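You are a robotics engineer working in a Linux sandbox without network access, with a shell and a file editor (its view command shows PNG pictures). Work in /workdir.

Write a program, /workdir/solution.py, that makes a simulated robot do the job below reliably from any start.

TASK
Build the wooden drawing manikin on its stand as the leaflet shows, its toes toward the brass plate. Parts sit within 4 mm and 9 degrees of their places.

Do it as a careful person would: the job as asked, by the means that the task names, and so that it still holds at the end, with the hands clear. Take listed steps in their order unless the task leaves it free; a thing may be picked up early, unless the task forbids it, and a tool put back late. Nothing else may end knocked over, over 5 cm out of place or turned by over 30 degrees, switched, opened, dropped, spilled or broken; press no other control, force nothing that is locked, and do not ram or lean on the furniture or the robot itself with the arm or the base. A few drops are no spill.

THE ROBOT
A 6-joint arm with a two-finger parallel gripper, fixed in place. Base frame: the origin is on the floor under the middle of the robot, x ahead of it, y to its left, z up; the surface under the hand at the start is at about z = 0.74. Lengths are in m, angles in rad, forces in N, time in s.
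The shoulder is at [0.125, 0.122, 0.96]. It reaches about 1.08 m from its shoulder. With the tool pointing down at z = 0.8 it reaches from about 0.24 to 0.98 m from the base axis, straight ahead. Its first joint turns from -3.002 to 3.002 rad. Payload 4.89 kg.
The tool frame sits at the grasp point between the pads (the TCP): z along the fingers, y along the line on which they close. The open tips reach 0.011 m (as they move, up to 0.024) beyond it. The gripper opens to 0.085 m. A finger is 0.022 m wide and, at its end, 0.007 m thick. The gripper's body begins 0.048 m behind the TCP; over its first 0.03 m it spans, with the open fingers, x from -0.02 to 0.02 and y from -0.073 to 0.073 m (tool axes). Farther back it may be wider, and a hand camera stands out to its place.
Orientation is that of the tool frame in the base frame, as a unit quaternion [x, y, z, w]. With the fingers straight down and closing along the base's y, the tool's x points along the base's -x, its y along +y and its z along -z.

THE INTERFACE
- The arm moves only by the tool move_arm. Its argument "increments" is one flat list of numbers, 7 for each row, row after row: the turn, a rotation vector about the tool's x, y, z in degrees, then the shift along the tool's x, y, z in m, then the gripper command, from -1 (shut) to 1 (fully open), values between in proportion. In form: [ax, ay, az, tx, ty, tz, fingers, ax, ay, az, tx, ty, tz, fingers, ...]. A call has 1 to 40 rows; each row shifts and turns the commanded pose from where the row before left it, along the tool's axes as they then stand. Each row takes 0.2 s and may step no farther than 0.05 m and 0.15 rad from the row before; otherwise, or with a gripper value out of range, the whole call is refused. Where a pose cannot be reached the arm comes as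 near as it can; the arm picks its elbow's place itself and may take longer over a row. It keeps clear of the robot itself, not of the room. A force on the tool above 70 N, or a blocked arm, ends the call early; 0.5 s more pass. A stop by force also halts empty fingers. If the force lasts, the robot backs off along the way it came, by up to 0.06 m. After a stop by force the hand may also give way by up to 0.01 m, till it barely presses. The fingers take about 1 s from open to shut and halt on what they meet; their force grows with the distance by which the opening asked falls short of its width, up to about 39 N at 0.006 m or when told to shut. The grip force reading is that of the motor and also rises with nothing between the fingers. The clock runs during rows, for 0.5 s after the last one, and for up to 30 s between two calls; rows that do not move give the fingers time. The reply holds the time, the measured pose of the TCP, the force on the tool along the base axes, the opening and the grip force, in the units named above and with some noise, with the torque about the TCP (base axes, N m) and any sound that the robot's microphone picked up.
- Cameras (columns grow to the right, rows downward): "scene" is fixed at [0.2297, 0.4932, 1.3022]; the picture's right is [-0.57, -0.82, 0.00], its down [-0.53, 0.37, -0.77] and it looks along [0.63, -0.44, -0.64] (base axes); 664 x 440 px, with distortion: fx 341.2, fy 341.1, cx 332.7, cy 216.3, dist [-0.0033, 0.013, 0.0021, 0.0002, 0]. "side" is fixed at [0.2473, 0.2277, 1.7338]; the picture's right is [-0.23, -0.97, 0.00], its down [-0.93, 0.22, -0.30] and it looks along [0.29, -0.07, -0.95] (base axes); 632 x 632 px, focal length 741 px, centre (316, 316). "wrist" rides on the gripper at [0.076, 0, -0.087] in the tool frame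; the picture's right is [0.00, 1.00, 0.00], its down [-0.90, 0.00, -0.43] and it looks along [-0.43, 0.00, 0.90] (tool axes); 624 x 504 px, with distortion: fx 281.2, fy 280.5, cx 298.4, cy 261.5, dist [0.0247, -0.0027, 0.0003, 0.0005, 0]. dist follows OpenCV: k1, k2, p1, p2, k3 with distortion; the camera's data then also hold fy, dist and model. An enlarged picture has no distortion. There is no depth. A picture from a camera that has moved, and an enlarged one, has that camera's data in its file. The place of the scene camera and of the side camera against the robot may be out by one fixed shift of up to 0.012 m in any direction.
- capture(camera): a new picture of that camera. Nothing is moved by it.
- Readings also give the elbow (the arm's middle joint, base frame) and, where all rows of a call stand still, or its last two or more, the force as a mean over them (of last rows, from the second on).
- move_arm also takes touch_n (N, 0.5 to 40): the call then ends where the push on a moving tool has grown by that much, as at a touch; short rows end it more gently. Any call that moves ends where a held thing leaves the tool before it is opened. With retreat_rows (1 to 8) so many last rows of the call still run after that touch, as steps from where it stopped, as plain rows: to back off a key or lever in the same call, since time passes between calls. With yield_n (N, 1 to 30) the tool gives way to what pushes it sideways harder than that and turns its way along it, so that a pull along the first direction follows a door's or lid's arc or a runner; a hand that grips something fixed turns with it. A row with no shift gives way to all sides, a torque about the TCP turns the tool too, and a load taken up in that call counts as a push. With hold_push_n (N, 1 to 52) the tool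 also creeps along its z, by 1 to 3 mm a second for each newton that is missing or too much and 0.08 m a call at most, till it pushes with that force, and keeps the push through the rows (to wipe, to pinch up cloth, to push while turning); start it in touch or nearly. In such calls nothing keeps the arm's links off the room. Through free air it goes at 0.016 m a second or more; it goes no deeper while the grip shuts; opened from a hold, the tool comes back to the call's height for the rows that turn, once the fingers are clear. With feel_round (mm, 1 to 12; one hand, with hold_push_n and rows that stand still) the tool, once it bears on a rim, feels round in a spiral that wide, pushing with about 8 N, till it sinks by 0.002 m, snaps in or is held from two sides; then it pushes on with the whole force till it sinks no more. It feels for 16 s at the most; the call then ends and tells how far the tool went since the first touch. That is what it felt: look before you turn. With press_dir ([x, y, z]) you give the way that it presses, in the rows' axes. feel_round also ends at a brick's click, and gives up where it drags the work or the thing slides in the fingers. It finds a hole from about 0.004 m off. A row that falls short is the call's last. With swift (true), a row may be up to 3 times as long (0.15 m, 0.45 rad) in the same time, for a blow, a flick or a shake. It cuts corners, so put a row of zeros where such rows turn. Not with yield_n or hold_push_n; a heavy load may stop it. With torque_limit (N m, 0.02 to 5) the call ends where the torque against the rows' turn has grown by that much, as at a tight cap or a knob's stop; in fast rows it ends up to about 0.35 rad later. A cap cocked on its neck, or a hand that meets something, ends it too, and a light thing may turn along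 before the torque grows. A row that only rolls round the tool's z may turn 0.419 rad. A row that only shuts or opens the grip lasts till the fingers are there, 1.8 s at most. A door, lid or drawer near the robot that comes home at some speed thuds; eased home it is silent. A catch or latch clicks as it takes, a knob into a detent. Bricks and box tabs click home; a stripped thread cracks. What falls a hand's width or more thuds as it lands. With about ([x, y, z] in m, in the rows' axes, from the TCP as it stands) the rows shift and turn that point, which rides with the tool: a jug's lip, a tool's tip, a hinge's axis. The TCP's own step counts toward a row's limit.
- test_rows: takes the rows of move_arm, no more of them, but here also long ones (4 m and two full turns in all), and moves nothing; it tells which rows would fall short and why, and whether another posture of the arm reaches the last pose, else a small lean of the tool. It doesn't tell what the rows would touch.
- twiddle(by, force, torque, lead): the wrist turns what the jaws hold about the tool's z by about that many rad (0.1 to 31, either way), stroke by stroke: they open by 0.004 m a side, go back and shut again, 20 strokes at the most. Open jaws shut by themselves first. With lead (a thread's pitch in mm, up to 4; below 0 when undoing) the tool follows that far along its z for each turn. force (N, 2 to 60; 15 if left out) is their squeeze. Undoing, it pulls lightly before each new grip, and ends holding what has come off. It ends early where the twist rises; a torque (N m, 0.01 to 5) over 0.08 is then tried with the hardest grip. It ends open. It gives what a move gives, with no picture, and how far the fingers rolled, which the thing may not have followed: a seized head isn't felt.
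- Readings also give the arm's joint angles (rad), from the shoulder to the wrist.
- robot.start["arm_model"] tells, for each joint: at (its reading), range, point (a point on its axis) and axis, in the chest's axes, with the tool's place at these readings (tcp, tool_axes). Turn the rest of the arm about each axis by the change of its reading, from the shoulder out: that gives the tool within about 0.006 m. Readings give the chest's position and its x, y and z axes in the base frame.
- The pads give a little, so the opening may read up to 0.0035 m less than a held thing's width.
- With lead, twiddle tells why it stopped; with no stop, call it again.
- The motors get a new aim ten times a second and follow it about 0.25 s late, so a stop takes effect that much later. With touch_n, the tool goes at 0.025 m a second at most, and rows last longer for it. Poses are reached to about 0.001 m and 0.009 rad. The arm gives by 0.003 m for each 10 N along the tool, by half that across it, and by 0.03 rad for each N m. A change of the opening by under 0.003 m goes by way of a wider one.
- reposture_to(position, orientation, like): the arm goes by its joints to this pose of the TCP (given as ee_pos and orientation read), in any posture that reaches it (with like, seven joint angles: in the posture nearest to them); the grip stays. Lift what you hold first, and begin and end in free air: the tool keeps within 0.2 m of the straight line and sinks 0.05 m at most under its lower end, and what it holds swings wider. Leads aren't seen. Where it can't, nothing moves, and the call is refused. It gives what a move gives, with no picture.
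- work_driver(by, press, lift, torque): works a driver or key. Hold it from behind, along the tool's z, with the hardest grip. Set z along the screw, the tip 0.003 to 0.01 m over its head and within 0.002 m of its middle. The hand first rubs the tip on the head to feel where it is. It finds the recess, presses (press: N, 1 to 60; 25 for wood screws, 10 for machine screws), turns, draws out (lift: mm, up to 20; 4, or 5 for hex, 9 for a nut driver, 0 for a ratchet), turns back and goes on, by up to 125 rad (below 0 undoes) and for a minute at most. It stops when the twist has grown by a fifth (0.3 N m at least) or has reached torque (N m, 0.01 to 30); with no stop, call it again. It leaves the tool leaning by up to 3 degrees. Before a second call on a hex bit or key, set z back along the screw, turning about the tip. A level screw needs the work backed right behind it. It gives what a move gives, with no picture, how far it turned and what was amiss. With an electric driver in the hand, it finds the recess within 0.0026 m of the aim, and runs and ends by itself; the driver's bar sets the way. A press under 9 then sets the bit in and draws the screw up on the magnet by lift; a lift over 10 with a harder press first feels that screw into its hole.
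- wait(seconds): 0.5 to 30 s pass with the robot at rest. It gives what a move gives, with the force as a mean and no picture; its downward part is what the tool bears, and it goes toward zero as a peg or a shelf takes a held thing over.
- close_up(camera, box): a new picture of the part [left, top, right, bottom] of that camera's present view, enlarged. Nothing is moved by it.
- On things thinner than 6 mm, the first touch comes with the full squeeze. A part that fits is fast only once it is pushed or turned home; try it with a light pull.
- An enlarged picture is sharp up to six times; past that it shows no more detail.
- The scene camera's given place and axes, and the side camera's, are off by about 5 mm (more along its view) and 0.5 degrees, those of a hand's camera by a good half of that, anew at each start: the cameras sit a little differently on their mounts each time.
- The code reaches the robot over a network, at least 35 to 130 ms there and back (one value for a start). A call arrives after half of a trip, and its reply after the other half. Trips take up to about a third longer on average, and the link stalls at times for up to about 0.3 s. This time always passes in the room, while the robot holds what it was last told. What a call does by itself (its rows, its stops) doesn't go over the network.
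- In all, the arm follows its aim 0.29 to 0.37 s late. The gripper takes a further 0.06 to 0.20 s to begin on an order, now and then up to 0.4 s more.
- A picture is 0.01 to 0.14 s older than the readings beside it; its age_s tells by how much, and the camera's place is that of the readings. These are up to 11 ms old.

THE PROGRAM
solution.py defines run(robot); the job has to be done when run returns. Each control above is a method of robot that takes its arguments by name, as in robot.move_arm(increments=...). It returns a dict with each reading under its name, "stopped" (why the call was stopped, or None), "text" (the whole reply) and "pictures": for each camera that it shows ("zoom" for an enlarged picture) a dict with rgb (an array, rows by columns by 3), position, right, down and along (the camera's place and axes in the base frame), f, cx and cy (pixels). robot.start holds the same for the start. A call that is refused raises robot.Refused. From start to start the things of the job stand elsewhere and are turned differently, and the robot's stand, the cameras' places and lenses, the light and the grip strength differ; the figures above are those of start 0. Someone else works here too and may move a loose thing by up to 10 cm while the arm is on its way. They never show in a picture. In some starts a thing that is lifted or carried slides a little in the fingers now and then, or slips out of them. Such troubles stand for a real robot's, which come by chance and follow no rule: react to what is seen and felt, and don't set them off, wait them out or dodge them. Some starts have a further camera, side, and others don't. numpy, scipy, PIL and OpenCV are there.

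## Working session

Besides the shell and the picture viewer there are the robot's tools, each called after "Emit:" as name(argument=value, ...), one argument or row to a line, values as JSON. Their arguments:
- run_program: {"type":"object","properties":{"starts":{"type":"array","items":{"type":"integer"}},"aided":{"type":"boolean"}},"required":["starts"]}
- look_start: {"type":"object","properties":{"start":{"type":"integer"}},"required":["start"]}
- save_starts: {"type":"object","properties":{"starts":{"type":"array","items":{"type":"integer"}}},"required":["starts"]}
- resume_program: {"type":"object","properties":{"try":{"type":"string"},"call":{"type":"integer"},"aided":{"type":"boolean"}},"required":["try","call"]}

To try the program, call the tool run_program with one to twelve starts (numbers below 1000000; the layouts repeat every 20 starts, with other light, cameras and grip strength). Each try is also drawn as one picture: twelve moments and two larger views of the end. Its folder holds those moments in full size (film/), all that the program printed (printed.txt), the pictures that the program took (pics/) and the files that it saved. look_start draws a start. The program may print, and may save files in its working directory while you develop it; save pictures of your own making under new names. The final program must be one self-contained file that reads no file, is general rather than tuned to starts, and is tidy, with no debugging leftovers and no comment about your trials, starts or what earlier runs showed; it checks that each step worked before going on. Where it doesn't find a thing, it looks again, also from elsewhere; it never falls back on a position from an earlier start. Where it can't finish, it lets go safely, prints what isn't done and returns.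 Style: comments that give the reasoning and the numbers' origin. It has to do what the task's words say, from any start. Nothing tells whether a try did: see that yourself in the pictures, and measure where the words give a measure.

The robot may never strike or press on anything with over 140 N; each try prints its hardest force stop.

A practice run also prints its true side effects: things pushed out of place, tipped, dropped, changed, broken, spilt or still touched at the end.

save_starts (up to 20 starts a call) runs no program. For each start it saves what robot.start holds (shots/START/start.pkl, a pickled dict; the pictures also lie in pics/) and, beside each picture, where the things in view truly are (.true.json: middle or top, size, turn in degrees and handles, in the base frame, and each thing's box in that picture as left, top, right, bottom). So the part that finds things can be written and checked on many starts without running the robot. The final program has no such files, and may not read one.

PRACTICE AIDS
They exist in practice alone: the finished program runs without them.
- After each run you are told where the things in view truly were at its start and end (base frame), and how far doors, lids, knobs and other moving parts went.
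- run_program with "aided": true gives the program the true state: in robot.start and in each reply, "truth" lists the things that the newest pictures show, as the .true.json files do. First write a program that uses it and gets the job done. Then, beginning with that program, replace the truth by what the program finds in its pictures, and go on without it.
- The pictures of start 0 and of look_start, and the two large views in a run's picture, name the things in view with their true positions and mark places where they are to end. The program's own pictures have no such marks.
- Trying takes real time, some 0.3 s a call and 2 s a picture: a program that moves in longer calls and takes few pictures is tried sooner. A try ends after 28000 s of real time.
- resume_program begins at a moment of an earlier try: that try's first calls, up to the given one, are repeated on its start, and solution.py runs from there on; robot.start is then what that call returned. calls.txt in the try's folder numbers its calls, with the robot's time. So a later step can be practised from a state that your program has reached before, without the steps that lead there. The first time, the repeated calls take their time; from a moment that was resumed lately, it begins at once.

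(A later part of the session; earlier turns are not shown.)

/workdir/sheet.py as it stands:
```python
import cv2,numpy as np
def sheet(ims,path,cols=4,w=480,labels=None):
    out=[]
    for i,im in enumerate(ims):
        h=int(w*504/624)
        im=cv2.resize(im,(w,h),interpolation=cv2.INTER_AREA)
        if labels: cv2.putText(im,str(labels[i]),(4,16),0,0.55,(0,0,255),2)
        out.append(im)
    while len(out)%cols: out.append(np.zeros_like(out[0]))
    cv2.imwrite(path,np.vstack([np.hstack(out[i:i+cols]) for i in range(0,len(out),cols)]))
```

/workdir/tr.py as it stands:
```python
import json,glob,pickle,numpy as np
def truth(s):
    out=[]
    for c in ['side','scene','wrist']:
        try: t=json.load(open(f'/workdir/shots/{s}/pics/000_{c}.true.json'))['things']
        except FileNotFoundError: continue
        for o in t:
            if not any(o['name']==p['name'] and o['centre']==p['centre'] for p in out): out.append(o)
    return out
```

View /workdir/start0/pics/000_side.png

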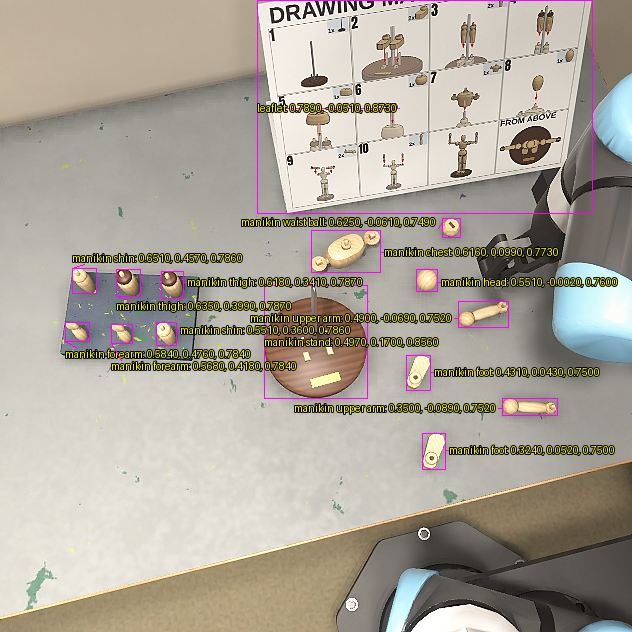

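```bash
cd /workdir; python3 -c "
import pickle,json
from tr import truth
s=pickle.load(open('shots/0/start.pkl','rb'))
for k,v in s.items():
    if k not in('pictures','text'): print(k,v)
print({k:(v if k!='rgb' else v.shape) for k,v in s['pictures']['wrist'].items()})
for o in truth(0): print({k:v for k,v in o.items() if k!='box'})
"; ls shots/0/pics
```

```text
stopped None
time_s 0.0
ee_pos [0.4594, -0.0627, 1.0062]
orientation [-0.002, 1.0, -0.001, 0.0]
force [0.0, 0.0, -0.2]
ft_torque [-0.02, -0.01, 0.01]
finger_gap 0.0854
finger_force 0.0
joint angles [-0.494, -0.213, 0.0, 2.114, 1.902, 1.573, -0.496]
elbow [-0.0156, 0.0476, 1.3751]
chest position [0.0, -0.0001, 0.9601]
chest axes [[1.0, 0.0004, 0.0], [-0.0004, 1.0, 0.0], [0.0, 0.0, 1.0]]
arm_model {'at': [-0.49323, -0.21241, 0.0, 2.11394, 1.90293, 1.57184, -0.4955], 'range': [[-2.96706, 2.96706], [-1.65806, 1.95477], [0.0, 0.0], [0.03491, 2.86234], [-1.15192, 4.76475], [-2.96706, 2.96706], [-3.05433, 3.05433]], 'point': [[0.06, 0.0, 0.0], [0.1253, 0.1215, 0.0], [0.1253, 0.1215, 0.0], [-0.0156, 0.0486, 0.4155], [0.311, -0.127, 0.2881], [0.3711, -0.0151, 0.2881], [0.4592, -0.0626, 0.1882]], 'axis': [[0.0, 0.0, 1.0], [0.4735, 0.8808, 0.0], [0.0, 0.0, 0.0], [0.4735, 0.8808, 0.0], [-0.4735, -0.8808, 0.0], [-0.8808, 0.4735, -0.0013], [0.0007, -0.0015, -1.0]], 'slides': [False, False, False, False, False, False, False], 'tcp': [0.4593, -0.0628, 0.0462], 'tool_axes': [[-1.0, -0.0023, -0.0007], [-0.0023, 1.0, -0.0015], [0.0007, -0.0015, -1.0]]}
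{'position': array([ 0.3824, -0.0618,  1.0925]), 'right': array([-0.0031,  1.    , -0.0032]), 'down': array([0.9026, 0.0041, 0.4304]), 'along': array([ 0.4304, -0.0016, -0.9026]), 'f': 281.2, 'cx': 298.4, 'cy': 261.5, 'fy': 280.5, 'dist': array([ 0.0247, -0.0027,  0.0003,  0.0005,  0.    ]), 'model': 'radial', 'age_s': 0.025, 'rgb': (504, 624, 3)}
{'name': 'manikin stand', 'centre': [0.497, 0.17, 0.856], 'size': [0.14, 0.14, 0.233], 'yaw': -88.0, 'tilt': 0, 'foot_top_z': [0.74, 0.973]}
{'name': 'manikin foot', 'centre': [0.431, 0.043, 0.75], 'size': [0.022, 0.047, 0.02], 'yaw': 51.0, 'tilt': 0, 'foot_top_z': [0.74, 0.76]}
{'name': 'manikin foot', 'centre': [0.324, 0.052, 0.75], 'size': [0.022, 0.047, 0.02], 'yaw': 56.0, 'tilt': 0, 'foot_top_z': [0.74, 0.76]}
{'name': 'manikin shin', 'centre': [0.551, 0.36, 0.786], 'size': [0.02, 0.02, 0.068], 'yaw': -106.0, 'tilt': 0, 'foot_top_z': [0.752, 0.82]}
{'name': 'manikin shin', 'centre': [0.651, 0.457, 0.786], 'size': [0.02, 0.02, 0.068], 'yaw': -106.0, 'tilt': 0, 'foot_top_z': [0.752, 0.82]}
{'name': 'manikin thigh', 'centre': [0.635, 0.399, 0.787], 'size': [0.024, 0.024, 0.07], 'yaw': -106.0, 'tilt': 0, 'foot_top_z': [0.752, 0.822]}
{'name': 'manikin thigh', 'centre': [0.618, 0.341, 0.787], 'size': [0.024, 0.024, 0.07], 'yaw': -106.0, 'tilt': 0, 'foot_top_z': [0.752, 0.822]}
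{'name': 'manikin pelvis', 'centre': [0.523, -0.206, 0.754], 'size': [0.058, 0.032, 0.028], 'yaw': -27.0, 'tilt': 0, 'foot_top_z': [0.74, 0.768]}
{'name': 'manikin waist ball', 'centre': [0.625, -0.061, 0.749], 'size': [0.026, 0.026, 0.018], 'yaw': 112.0, 'tilt': 0, 'foot_top_z': [0.74, 0.758]}
{'name': 'manikin chest', 'centre': [0.616, 0.099, 0.773], 'size': [0.106, 0.034, 0.067], 'yaw': -75.0, 'tilt': 0, 'foot_top_z': [0.74, 0.807]}
{'name': 'manikin head', 'centre': [0.551, -0.002, 0.76], 'size': [0.029, 0.029, 0.04], 'yaw': 165.0, 'tilt': 0, 'foot_top_z': [0.74, 0.78]}
{'name': 'manikin upper arm', 'centre': [0.49, -0.069, 0.752], 'size': [0.071, 0.021, 0.024], 'yaw': -86.0, 'tilt': 0, 'foot_top_z': [0.74, 0.764]}
{'name': 'manikin forearm', 'centre': [0.584, 0.476, 0.784], 'size': [0.017, 0.015, 0.065], 'yaw': -106.0, 'tilt': 0, 'foot_top_z': [0.752, 0.817]}
{'name': 'manikin upper arm', 'centre': [0.35, -0.089, 0.752], 'size': [0.071, 0.021, 0.024], 'yaw': -107.0, 'tilt': 0, 'foot_top_z': [0.74, 0.764]}
{'name': 'manikin forearm', 'centre': [0.568, 0.418, 0.784], 'size': [0.017, 0.015, 0.065], 'yaw': -106.0, 'tilt': 0, 'foot_top_z': [0.752, 0.817]}
{'name': 'leaflet', 'centre': [0.789, -0.051, 0.873], 'size': [0.42, 0.193, 0.265], 'yaw': -93.0, 'tilt': 0, 'foot_top_z': [0.74, 1.005]}
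000_scene.json
000_scene.png
000_scene.true.json
000_side.json
000_side.png
000_side.true.json
000_wrist.json
000_wrist.png
000_wrist.true.json
```

```bash
cd /workdir; cat > dev/plan20.py <<'E'
import sys; sys.path.insert(0,'/workdir')
from tr import truth
import numpy as np,cv2
ims=[]
for s in range(20):
    im=np.full((400,330,3),255,np.uint8)
    P=lambda x,y:(int((x+0.03)*300),int((0.6-y)*300))
    cv2.circle(im,P(0.06,0),20,(0,0,0),1)
    for o in truth(s):
        c=o['centre'];sz=o['size'];a=np.radians(o['yaw']);R=np.array([[np.cos(a),-np.sin(a)],[np.sin(a),np.cos(a)]])
        pts=np.array([P(*(c[:2]+R@np.array([sx*sz[0]/2,sy*sz[1]/2]))) for sx,sy in((1,1),(1,-1),(-1,-1),(-1,1))])
        n=o['name']
        col={'leaflet':(150,150,150),'manikin stand':(0,0,128),'manikin foot':(0,0,255),'manikin upper arm':(255,0,0),'manikin chest':(0,160,0),'manikin pelvis':(255,0,255)}.get(n,(0,128,200))
        if n=='manikin stand':
            cv2.circle(im,P(*c[:2]),21,col,1); cv2.line(im,P(*c[:2]),P(*(c[:2]+R@[0,-.07])),col,2)
        else: cv2.polylines(im,[pts],True,col,1)
        if n=='manikin foot': cv2.line(im,P(*c[:2]),P(*(c[:2]+R@[0,-.04])),col,1)
    cv2.putText(im,str(s),(4,16),0,0.6,(0,0,0),2); cv2.rectangle(im,(0,0),(329,399),(0,0,0),1)
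    ims.append(im)
cv2.imwrite('/workdir/pics/a.png',np.vstack([np.hstack(ims[i:i+5]) for i in range(0,20,5)]))
E
python3 dev/plan20.py; for s in $(seq 0 19); do ls shots/$s/pics | grep -c side.png; done | tr '\n' ' '; python3 -c "
from tr import truth
print([len(truth(s)) for s in range(20)])
print(set(o['name'] for s in range(20) for o in truth(s)))"
```

```text
1 1 1 1 1 1 1 1 1 1 1 1 1 1 1 1 1 1 1 1 [16, 16, 15, 16, 16, 15, 16, 16, 16, 16, 15, 15, 16, 15, 16, 16, 16, 16, 16, 15]
{'manikin chest', 'manikin shin', 'leaflet', 'manikin thigh', 'peg board', 'manikin upper arm', 'manikin head', 'manikin pelvis', 'manikin stand', 'manikin forearm', 'manikin waist ball', 'manikin foot'}
```

View /workdir/pics/a.png

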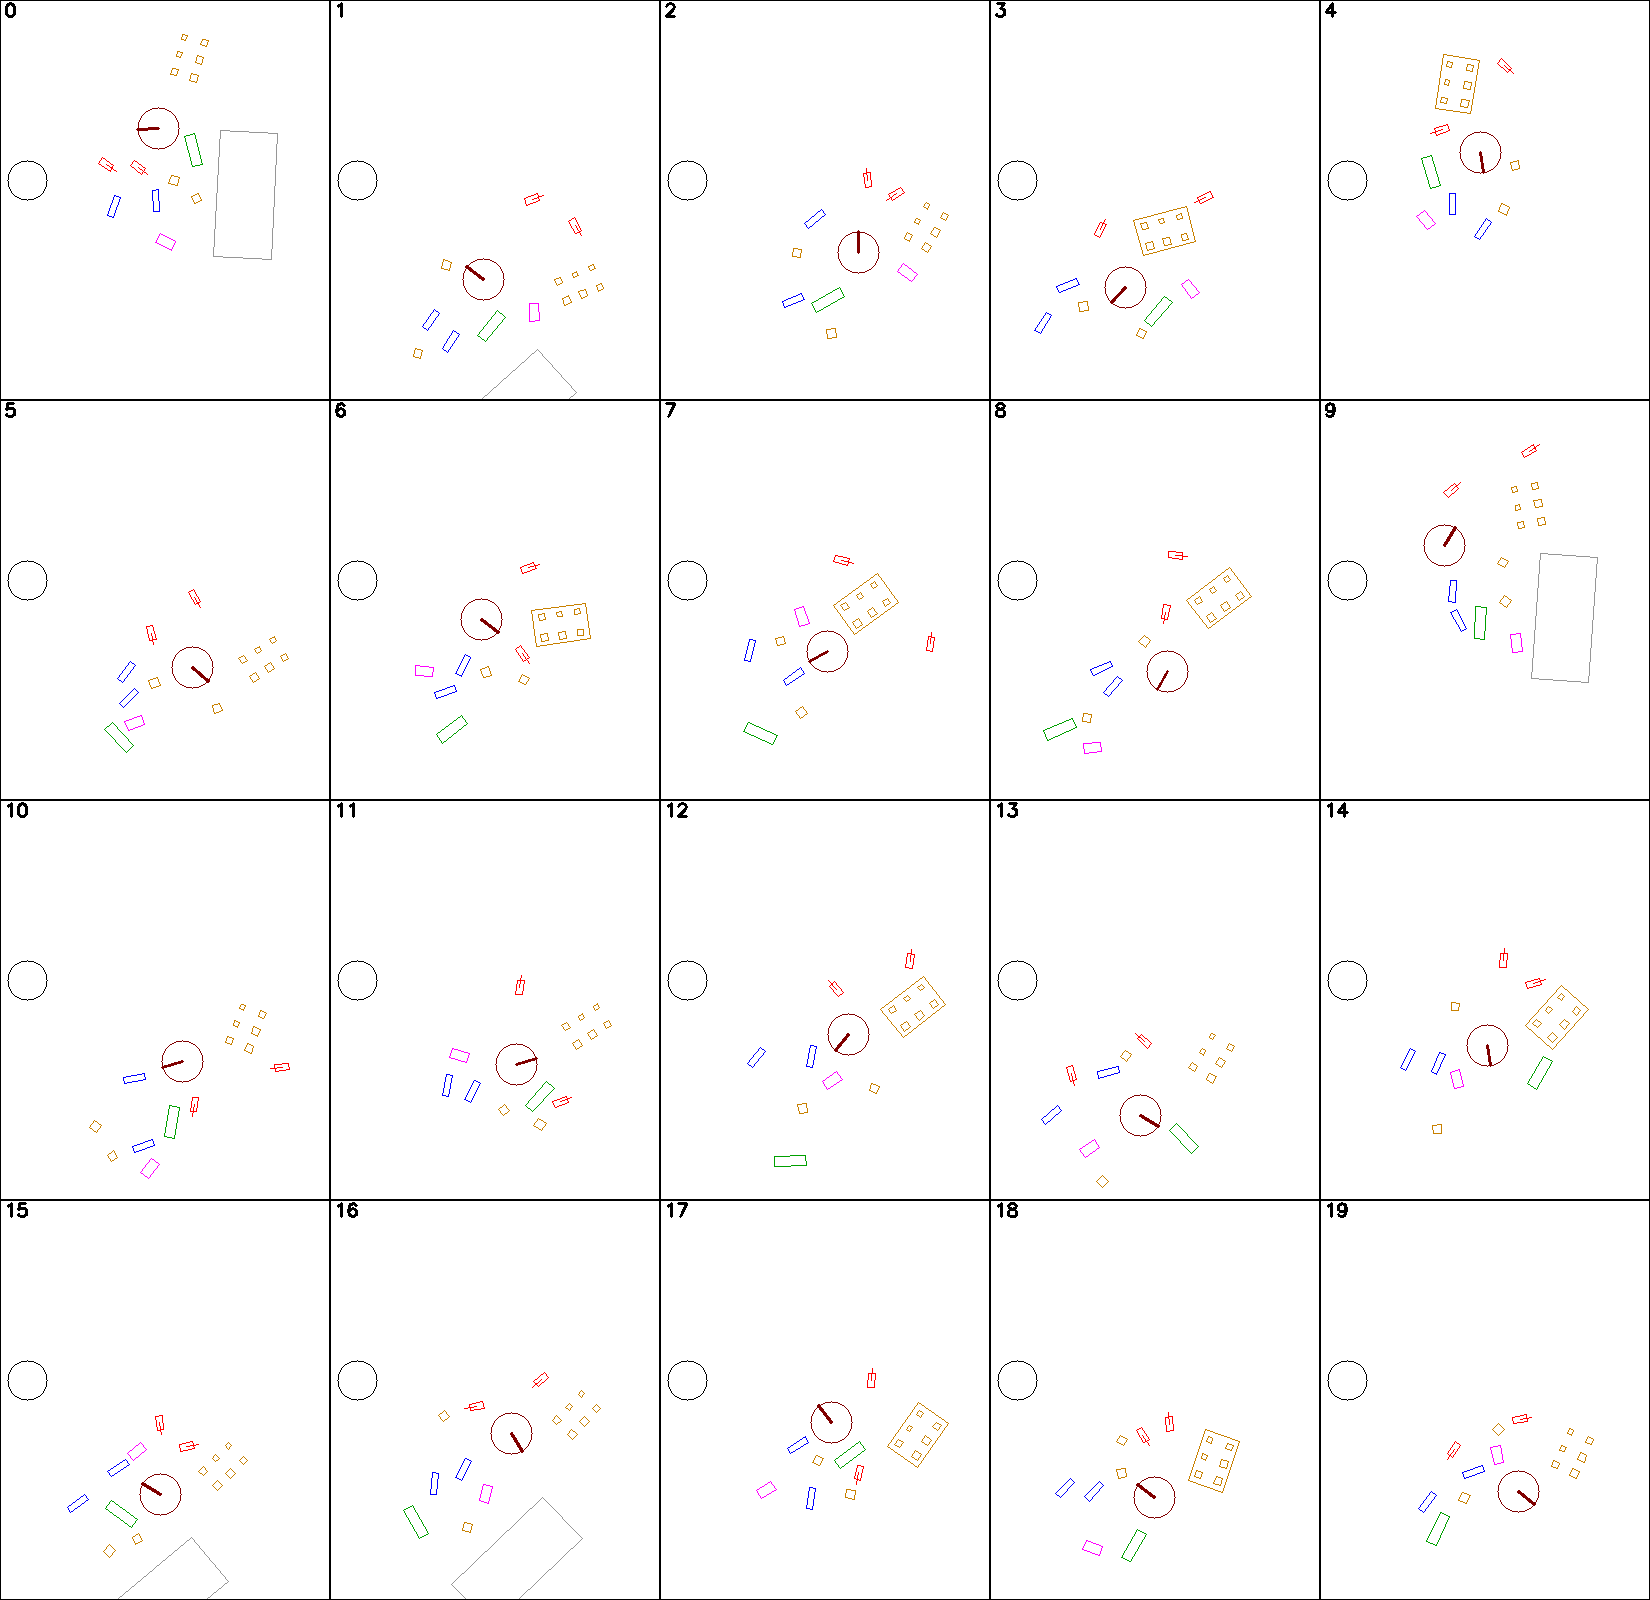

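```bash
cd /workdir; python3 -c "
import pickle,cv2,numpy as np
from sheet import sheet
L=pickle.load(open('runs/005_start0/log.pkl','rb'))
for i,l in enumerate(L): print(i,l[0],l[1]['rgb'].shape)
sheet([l[1]['rgb'][...,::-1] for l in L],'pics/a.png',4,420,list(range(len(L))))
"
```

```text
Traceback (most recent call last):
  File "<string>", line 5, in <module>
    for i,l in enumerate(L): print(i,l[0],l[1]['rgb'].shape)
                                          ~~~~^^^^^^^
IndexError: only integers, slices (`:`), ellipsis (`...`), numpy.newaxis (`None`) and integer or boolean arrays are valid indices
```

View /workdir/pics/a.png

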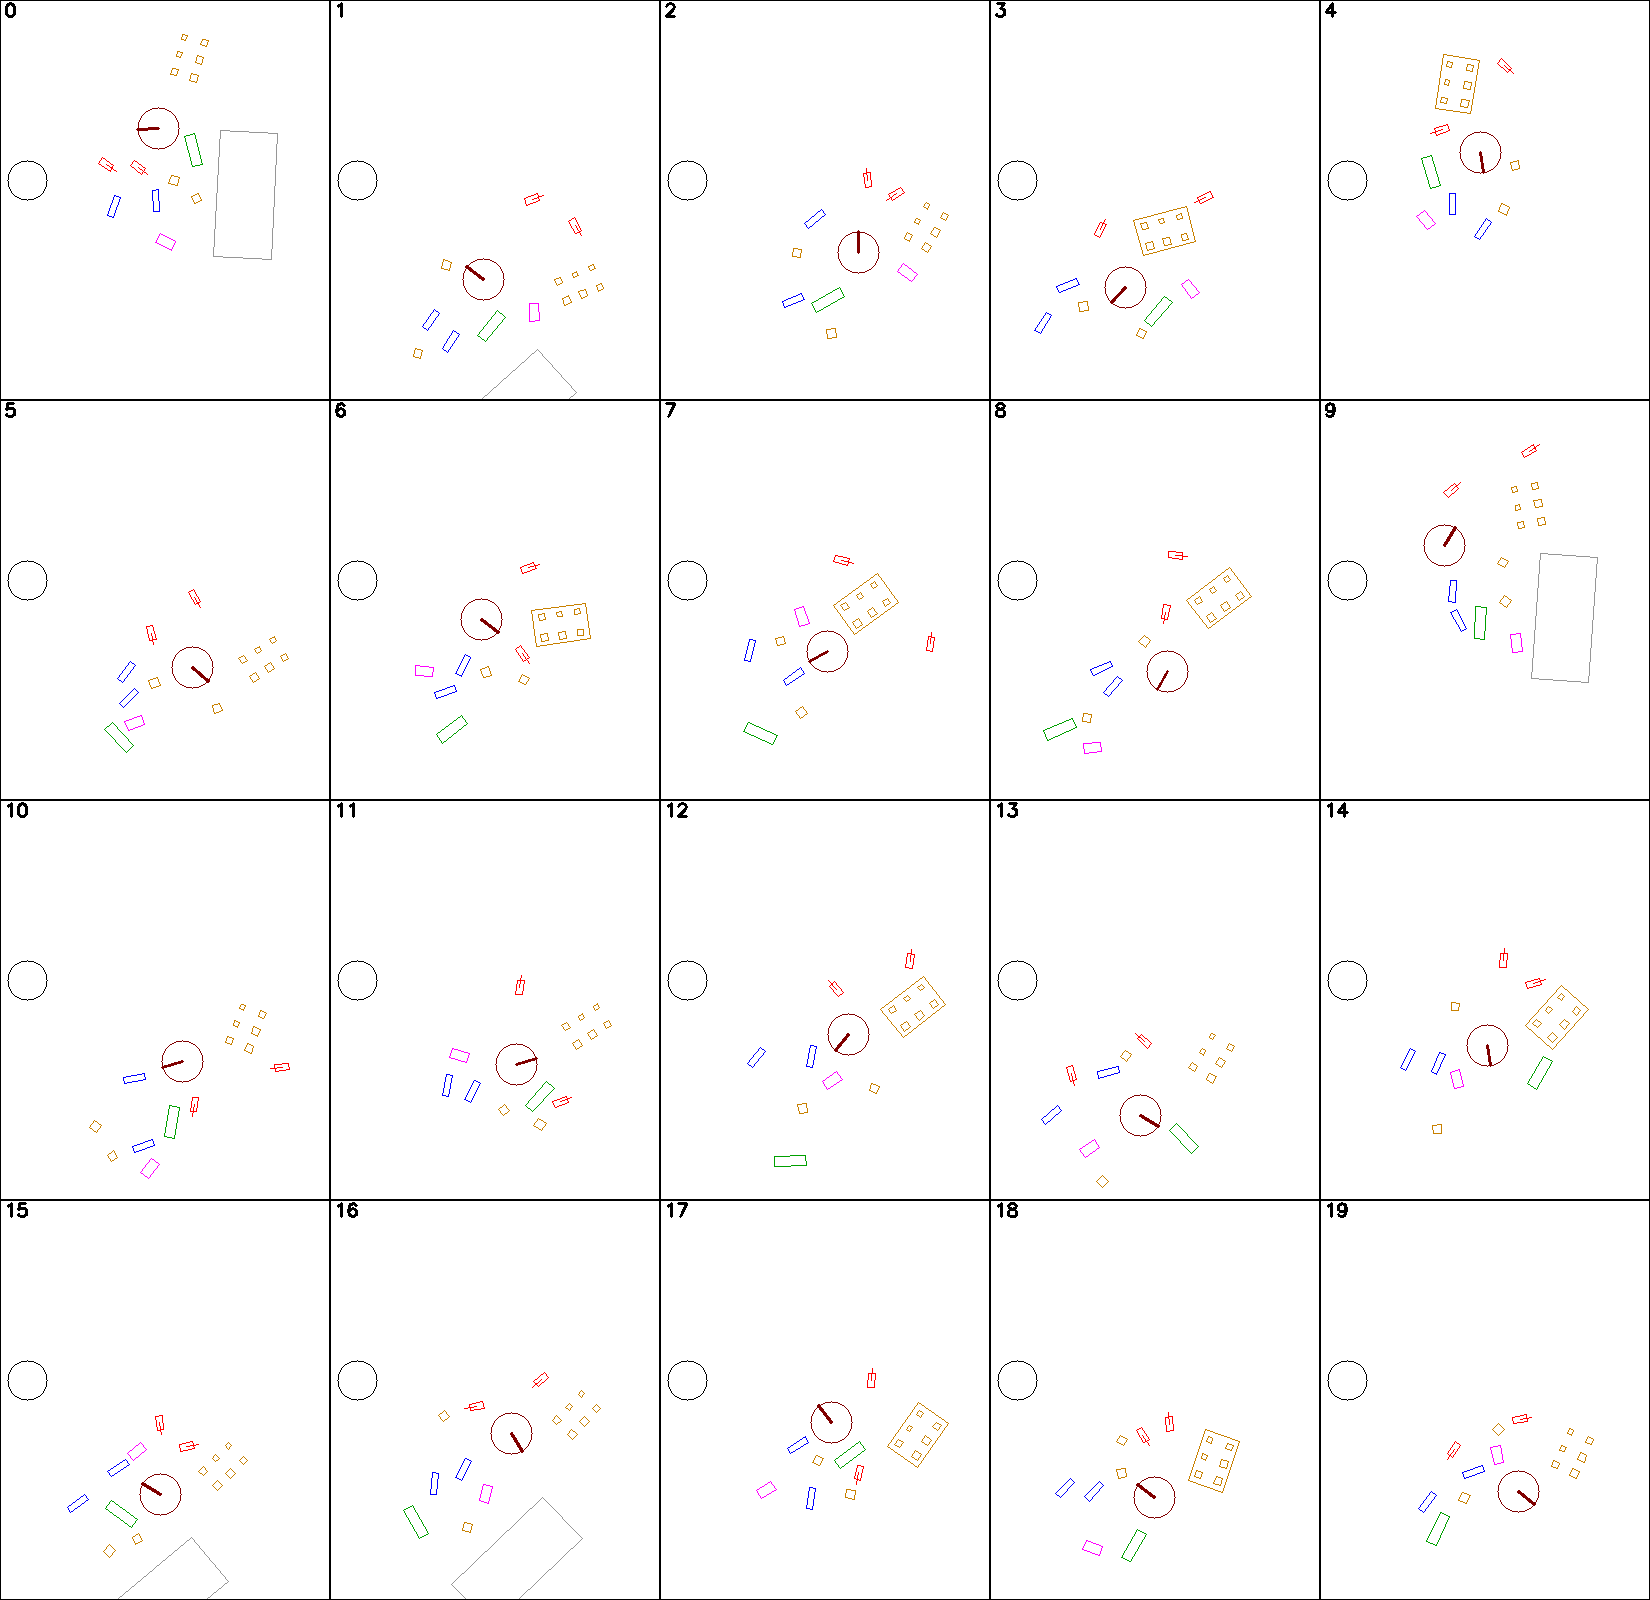

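```bash
cd /workdir; python3 -c "
import pickle,cv2,numpy as np
from sheet import sheet
L=pickle.load(open('runs/005_start0/log.pkl','rb'))
ims=[]
for i,l in enumerate(L):
    p=[x for x in l if isinstance(x,dict)][0]; ims.append(p['rgb'][...,::-1]); print(i,[type(x).__name__ for x in l])
sheet(ims,'pics/a.png',4,380,list(range(len(L))))
"
```

```text
0 ['dict', 'ndarray', 'float', 'list']
1 ['dict', 'ndarray', 'float', 'list']
2 ['dict', 'ndarray', 'float', 'list']
3 ['dict', 'ndarray', 'float', 'list']
4 ['dict', 'ndarray', 'float', 'list']
5 ['dict', 'ndarray', 'float', 'NoneType']
6 ['dict', 'ndarray', 'float', 'NoneType']
7 ['dict', 'ndarray', 'float', 'NoneType']
8 ['dict', 'ndarray', 'float', 'NoneType']
9 ['dict', 'ndarray', 'float', 'NoneType']
```

View /workdir/pics/a.png

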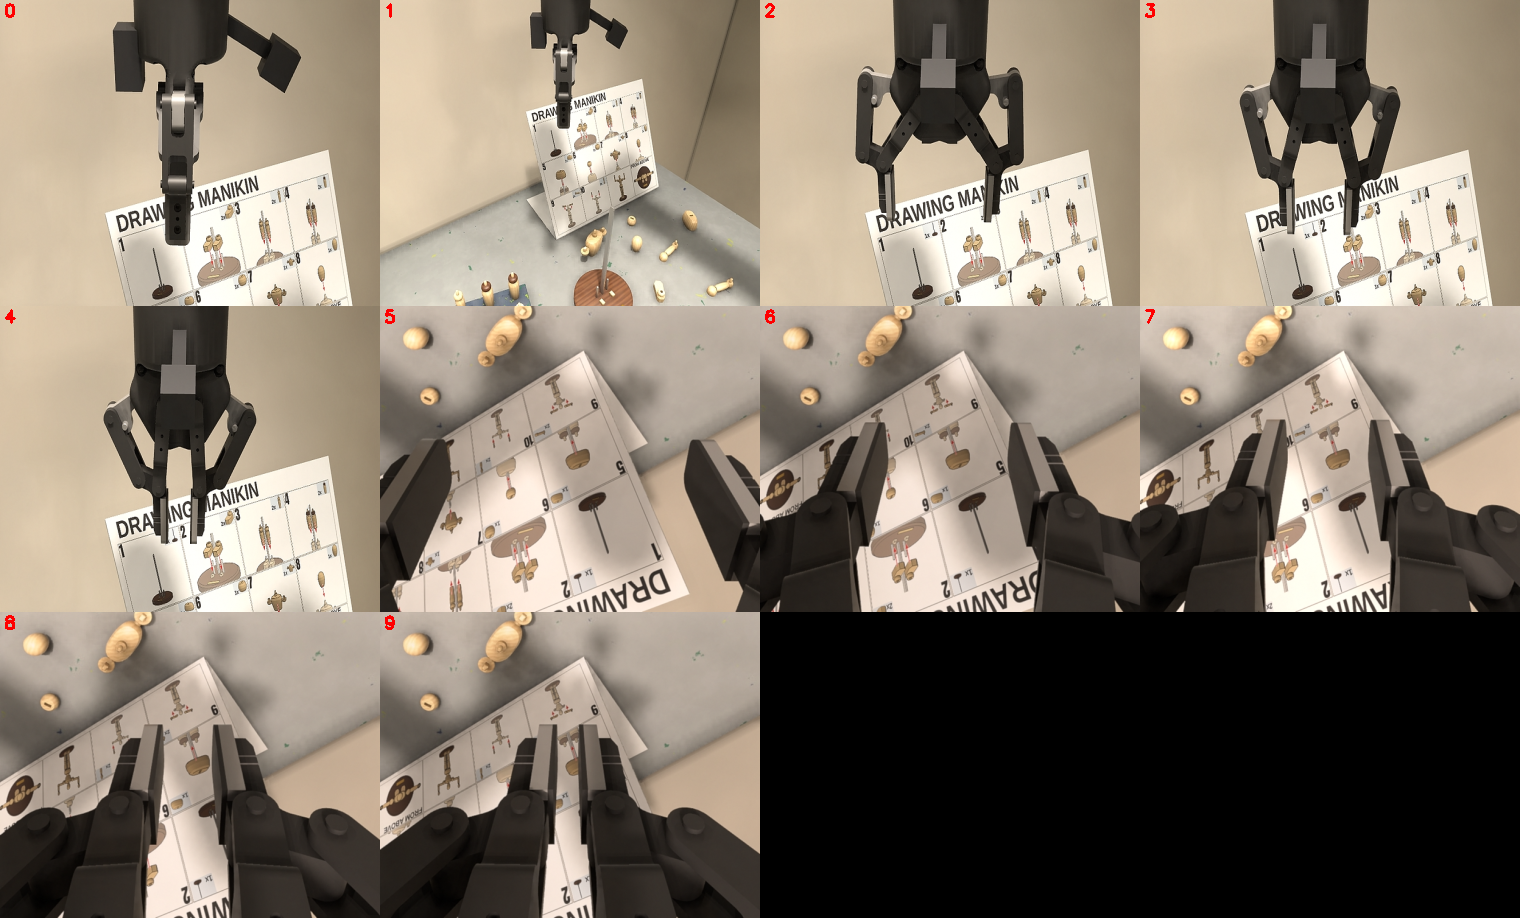

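```bash
mkdir -p /workdir/src; cd /workdir; cat > src/a_base.py <<'E'
"""Build the wooden drawing manikin on its stand.

Lengths are in mm and angles in degrees unless a name says otherwise; a pose is a 4 x 4 matrix.
"""
import itertools

import cv2
import numpy as np
from scipy.spatial import ConvexHull
from scipy.spatial.transform import Rotation


class Trouble(Exception):
    """A step did not work out; the text says which."""


# ---------------------------------------------------------------- poses

def frame(turn=np.eye(3), place=(0, 0, 0)):
    pose = np.eye(4)
    pose[:3, :3] = turn
    pose[:3, 3] = place
    return pose


def shift(x, y, z):
    return frame(place=(x, y, z))


def twist(v):
    """The pose with shift v[:3] and rotation vector v[3:] (rad)."""
    return frame(cv2.Rodrigues(np.asarray(v[3:6], float))[0], v[:3])


def about(axis, degrees):
    v = np.zeros(6)
    v[3 + "xyz".index(axis)] = np.radians(degrees)
    return twist(v)


def upright(place, yaw):
    return shift(*place) @ about("z", yaw)


def inverse(pose):
    return frame(pose[:3, :3].T, -pose[:3, :3].T @ pose[:3, 3])


def moved(pose, points):
    return np.asarray(points, float) @ pose[:3, :3].T + pose[:3, 3]


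def rotvec(pose):
    return Rotation.from_matrix(pose[:3, :3]).as_rotvec()


def yaw_of(pose):
    return np.degrees(np.arctan2(pose[1, 0] - pose[0, 1], pose[0, 0] + pose[1, 1]))


def lean_of(pose):
    return np.degrees(np.arccos(np.clip(pose[2, 2], -1, 1)))


def wrapped(degrees, period=360):
    return (degrees + period / 2) % period - period / 2


def apart(a, b):
    """Distance and angle between two poses."""
    step = inverse(a) @ b
    return np.linalg.norm(step[:3, 3]), np.degrees(np.linalg.norm(rotvec(step)))


def unit(v):
    return np.asarray(v, float) / np.linalg.norm(v)


def pointing(azimuth, tilt):
    """The tool pointing down, its camera side toward the azimuth, its body leaning that way by tilt."""
    return about("z", azimuth) @ about("y", tilt) @ about("x", 180)


def line(a, b, step, turn=7.0):
    """Poses from a (left out) straight to b, no more than step and turn apart."""
    length, angle = apart(a, b)
    count = int(max(1, np.ceil(length / step - 1e-6), np.ceil(angle / turn - 1e-6)))
    spin = rotvec(inverse(a) @ b)
    return [shift(*(b[:3, 3] - a[:3, 3]) * t) @ a @ twist(np.r_[0, 0, 0, spin * t])
            for t in np.arange(1, count + 1) / count]

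E
cat > src/b_kin.py <<'E'
# ---------------------------------------------------------------- the arm's kinematics

class Kinematics:
    """Closed-form kinematics of the arm in the elbow-up, wrist-down posture in which it starts."""

    def __init__(self, start):
        model = start["arm_model"]
        point, axis = np.array(model["point"]) * 1000, np.array(model["axis"])
        across, outward, tool = axis[1], -axis[5], axis[6]
        tcp = np.array(model["tcp"]) * 1000
        self.chest = frame(Rotation.from_matrix(np.array(start["chest axes"]).T).as_matrix(),
                           np.array(start["chest position"]) * 1000) @ shift(*point[0][:2], point[1][2])
        self.upper = np.linalg.norm(np.cross(point[3] - point[1], across))
        self.fore = np.linalg.norm(np.cross(point[4] - point[3], across))
        self.offset = (point[5] - point[0]) @ across
        self.wrist = (point[6] - point[5]) @ outward
        self.hand = (tcp - point[5]) @ tool
        # 0.06 rad inside each joint's range leaves room for the small corrections near a goal.
        self.limits = np.delete(np.array(model["range"]), 2, 0) + [0.06, -0.06]

    def joints(self, pose):
        """The six joint angles (rad) for a pose of the TCP, or None if it is out of reach."""
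        pose = inverse(self.chest) @ pose
        x, z = pose[:3, 0], pose[:3, 2]
        centre = pose[:3, 3] - self.hand * z
        radius = np.hypot(centre[0], centre[1])
        if radius < self.offset + 50:
            return None
        q1 = np.arctan2(centre[1], centre[0]) - np.arcsin(self.offset / radius)
        ahead, across = np.array([np.cos(q1), np.sin(q1), 0]), np.array([-np.sin(q1), np.cos(q1), 0])
        if abs(across @ z) > 0.9:
            return None
        outward = unit(np.cross(z, across))
        wrist = centre - self.wrist * outward
        r, h = wrist @ ahead, wrist[2]
        bend = (r * r + h * h - self.upper ** 2 - self.fore ** 2) / (2 * self.upper * self.fore)
        # An elbow straighter than 0.3 rad is too near the singular, stretched arm.
        if not -1 < bend < np.cos(0.3):
            return None
        q3 = np.arccos(bend)
        q2 = np.arctan2(r, h) - np.arctan2(self.fore * np.sin(q3), self.upper + self.fore * bend)
        q4 = q2 + q3 - np.arctan2(-outward[2], outward @ ahead)
        q = np.array([q1, q2, q3, q4, np.arccos(across @ z), np.arctan2(np.cross(x, outward) @ z, -outward @ x)])
        return q if np.all((q > self.limits[:, 0]) & (q < self.limits[:, 1])) else None

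    def chain(self, q):
        """The TCP's pose, and the arm's links as (end, end, radius)."""
        turned = self.chest @ about("z", np.degrees(q[0]))
        upper = turned @ about("y", np.degrees(q[1]))
        fore = upper @ shift(0, 0, self.upper) @ about("y", np.degrees(q[2]))
        wrist = fore @ shift(0, self.offset, self.fore) @ about("y", -np.degrees(q[3]))
        hand = wrist @ shift(self.wrist, 0, 0) @ about("x", 90 - np.degrees(q[4])) @ pointing(180 - np.degrees(q[5]), 0)
        # The tubes and joint housings of a UR5e: 40 mm in radius from the forearm on, 58 mm before it.
        links = [(upper, (0, self.offset, 0), (0, self.offset, self.upper), 58),
                 (fore, (0, -10, 0), (0, self.offset + 20, 0), 58),
                 (fore, (0, 7, 0), (0, 7, self.fore), 42),
                 (fore, (0, -25, self.fore), (0, self.offset, self.fore), 42),
                 (wrist, (-25, 0, 0), (self.wrist, 0, 0), 42),
                 (hand, (0, 0, -25), (0, 0, 70), 42)]
        return hand @ shift(0, 0, self.hand), [(*moved(pose, [a, b]), radius) for pose, a, b, radius in links]

    def swing(self, a, b, step):
        """Poses from a (left out) to b along a straight line in the joints, which never winds a joint past its end."""
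        qa, qb = self.joints(a), self.joints(b)
        if qa is None or qb is None:
            return None
        samples = [self.chain(qa + (qb - qa) * t)[0] for t in np.linspace(0, 1, 7)]
        spans = np.array([apart(p, q) for p, q in zip(samples, samples[1:])]).max(0) * 6
        count = int(max(1, np.ceil(spans[0] / step), np.ceil(spans[1] / 7.5)))
        return [self.chain(qa + (qb - qa) * t)[0] for t in np.arange(1, count) / count] + [b]

E
cat > dev/kt.py <<'E'
exec(open('/workdir/src/a_base.py').read()); exec(open('/workdir/src/b_kin.py').read())
import pickle
for s in range(20):
    st=pickle.load(open(f'/workdir/shots/{s}/start.pkl','rb')); k=Kinematics(st)
    T=frame(Rotation.from_quat(st['orientation']).as_matrix(),np.array(st['ee_pos'])*1000)
    q=k.joints(T); print(s,st['chest position'],np.round([k.upper,k.fore,k.offset,k.wrist,k.hand],1),np.round(q-np.delete(st['joint angles'],2),3),np.round(apart(k.chain(q)[0],T),3),st['ee_pos'])
T=shift(500,200,800)@pointing(40,30); q=k.joints(T); print(q,apart(k.chain(q)[0],T))
E
python3 dev/kt.py
```

```text
0 [0.0, -0.0001, 0.9601] [425.1 392.1 134.  100.  242. ] [ 0.001  0.001 -0.     0.001 -0.    -0.   ] [0. 0.] [0.4594, -0.0627, 1.0062]
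1 [-0.0001, 0.0, 0.9601] [425.  392.  134.  100.1 242. ] [ 0.     0.    -0.    -0.001 -0.     0.   ] [0. 0.] [0.35, -0.4648, 1.044]
2 [-0.0002, -0.0002, 0.9602] [425.  392.  134.   99.9 242. ] [-0.     0.    -0.     0.    -0.    -0.001] [0. 0.] [0.5347, 0.1671, 1.0663]
3 [-0.0, 0.0, 0.9598] [425. 392. 134. 100. 242.] [-0.    -0.001  0.    -0.    -0.    -0.   ] [0. 0.] [0.4497, -0.3336, 1.0371]
4 [0.0001, -0.0, 0.9601] [425.  392.  134.  100.1 242. ] [ 0.    -0.001  0.001  0.001 -0.     0.   ] [0. 0.] [0.4376, 0.2287, 1.0444]
5 [0.0001, -0.0001, 0.96] [425.  392.  134.1 100.  242. ] [-0.     0.001  0.001 -0.001 -0.    -0.   ] [0. 0.] [0.3289, -0.3742, 1.0627]
6 [0.0001, -0.0, 0.9601] [425.  392.  134.1 100.1 242. ] [ 0.001 -0.001 -0.     0.001 -0.    -0.001] [0. 0.] [0.5602, 0.0886, 1.0822]
7 [-0.0001, 0.0, 0.9602] [425. 392. 134. 100. 242.] [ 0.001 -0.     0.001  0.001 -0.     0.001] [0. 0.] [0.5521, -0.0971, 1.0862]
8 [-0.0001, -0.0001, 0.9599] [425. 392. 134. 100. 242.] [ 0.    -0.    -0.002  0.    -0.     0.   ] [0. 0.] [0.517, 0.1853, 1.0042]
9 [-0.0001, -0.0001, 0.9601] [425.  392.1 134.  100.  242. ] [ 0.001 -0.    -0.    -0.    -0.     0.001] [0. 0.] [0.5752, -0.0078, 1.0689]
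10 [0.0001, -0.0, 0.96] [425. 392. 134. 100. 242.] [-0.     0.001 -0.     0.    -0.    -0.   ] [0. 0.] [0.4314, -0.0913, 1.0376]
11 [0.0002, 0.0, 0.9601] [425. 392. 134. 100. 242.] [-0.     0.     0.     0.001 -0.    -0.   ] [0. 0.] [0.5504, 0.1042, 1.01]
12 [0.0001, -0.0001, 0.96] [425. 392. 134. 100. 242.] [-0.001  0.     0.001  0.001 -0.     0.   ] [0. 0.] [0.589, 0.1419, 1.0126]
13 [-0.0001, -0.0, 0.9601] [425.  392.  134.  100.  242.1] [-0.001  0.001 -0.     0.001 -0.    -0.001] [0. 0.] [0.2449, -0.4138, 0.9905]
14 [0.0, -0.0001, 0.9604] [425.  392.  134.1 100.  242. ] [ 0.001  0.001  0.002  0.001 -0.     0.001] [0. 0.] [0.5585, 0.0459, 1.0743]
15 [-0.0001, 0.0001, 0.96] [425.  392.  133.9 100.  242.1] [ 0.     0.001 -0.    -0.    -0.     0.   ] [0. 0.] [0.2948, -0.5058, 1.0528]
16 [0.0001, 0.0, 0.9601] [425.  391.9 134.  100.  242.1] [-0.     0.     0.001  0.001 -0.    -0.   ] [0. 0.] [0.4088, -0.378, 1.0145]
17 [0.0002, 0.0, 0.9599] [425.  392.  134.  100.  242.1] [ 0.    -0.001  0.001 -0.001 -0.     0.   ] [0. 0.] [0.5682, -0.0755, 1.0073]
18 [-0.0001, -0.0001, 0.9601] [425. 392. 134. 100. 242.] [-0.     0.     0.     0.    -0.    -0.001] [0. 0.] [0.5941, -0.2228, 1.0548]
19 [0.0001, -0.0001, 0.9599] [425.1 392.  134.   99.9 242. ] [ 0.001  0.    -0.001 -0.001 -0.     0.001] [0. 0.] [0.3066, -0.3813, 1.0348]
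[0.25622643 0.52767408 1.8074883  1.85419602 1.7863841  2.752549  ] (np.float64(1.0247593068766006e-13), np.float64(9.542917261230403e-15))
```

```bash
cd /workdir; df -h . | tail -1; cat > src/c_arm.py <<'E'
# ---------------------------------------------------------------- the arm and its camera

OPEN = 85.0


class View:
    """One undistorted picture of the wrist camera, with the tool's pose and opening as it was taken."""

    def __init__(self, picture, tool, gap):
        self.rgb, self.tool, self.gap = picture["rgb"], tool, gap
        self.f = picture["f"]
        self.centre = np.array([picture["cx"], picture["cy"]]) - 0.5   # pixel centres lie on whole numbers
        self.size = np.array(self.rgb.shape[1::-1])

    def pixels(self, points):
        """Where points, given in the camera's frame, lie in the picture."""
        return self.f * points[..., :2] / np.maximum(points[..., 2:], 1.0) + self.centre

    def rays(self, pixels):
        return np.c_[(pixels - self.centre) / self.f, np.ones(len(pixels))]


class Arm:
    """Turns lists of poses into the robot's rows, and keeps track of the pose that is commanded."""

    def __init__(self, robot):
        self.robot = robot
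        self.kin = Kinematics(robot.start)
        self.note(robot.start)
        self.aim, self.opening = self.pose, OPEN
        self.lens = robot.start["pictures"]["wrist"]
        axes = np.c_[self.lens["right"], self.lens["down"], self.lens["along"]]
        self.mount = inverse(self.pose) @ frame(Rotation.from_matrix(axes).as_matrix(),
                                                np.array(self.lens["position"]) * 1000)

    def note(self, reply):
        self.reply = reply
        self.pose = frame(Rotation.from_quat(reply["orientation"]).as_matrix(), np.array(reply["ee_pos"]) * 1000)
        self.gap = reply["finger_gap"] * 1000

    def send(self, poses, **options):
        """One call of move_arm. Tells whether it ran to its end."""
        rows, before = [], self.aim
        for pose in poses:
            step = inverse(before) @ pose
            rows += [*np.degrees(rotvec(step)), *step[:3, 3] / 1000, self.opening / OPEN * 2 - 1]
            before = pose
        self.note(self.robot.move_arm(increments=[float(v) for v in rows], **options))
        if self.reply["stopped"] or any("out of reach" in key for key in self.reply):
            self.aim = self.pose
            return False
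        self.aim = poses[-1]
        return True

    def follow(self, poses):
        """Go through free air. Two still rows at the end make up for the arm's lag of 0.37 s."""
        poses = list(poses) + [poses[-1]] * 2
        for first in range(0, len(poses), 40):
            if not self.send(poses[first:first + 40]):
                raise Trouble("the arm was stopped on its way")

    def picture(self, box=None):
        height, width = self.lens["rgb"].shape[:2]
        self.note(self.robot.close_up(camera="wrist", box=[int(v) for v in box or (0, 0, width, height)]))
        return View(self.reply["pictures"]["zoom"], self.pose, self.gap)

E
cat > dev/collect.py <<'E'
import pickle,time
def run(robot):
    a=Arm(robot); L=[]; t0=time.time()
    up=a.aim.copy(); up[2,3]=1130; a.follow(line(a.aim,up,30))
    for b,r in [(25,420),(-12,420),(-50,420),(-45,690),(-12,690),(20,690)]:
        T=about('z',b)@shift(r,0,1130)@pointing(180,-10)
        a.follow(a.kin.swing(a.aim,T,40))
        for box in [None,(0,0,312,252),(312,0,624,252),(0,252,312,504),(312,252,624,504)]:
            v=a.picture(box); p=dict(a.reply['pictures']['zoom']); p['rgb']=cv2.imencode('.png',p['rgb'])[1]
            L.append((p,a.pose,a.gap,a.reply.get('truth')))
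    pickle.dump((L,a.mount),open('survey.pkl','wb')); print(round(time.time()-t0))
E
cat src/a_base.py src/b_kin.py src/c_arm.py dev/collect.py > solution.py
```

```text
/dev/vda        252G  1.6G   80G   2% /
```

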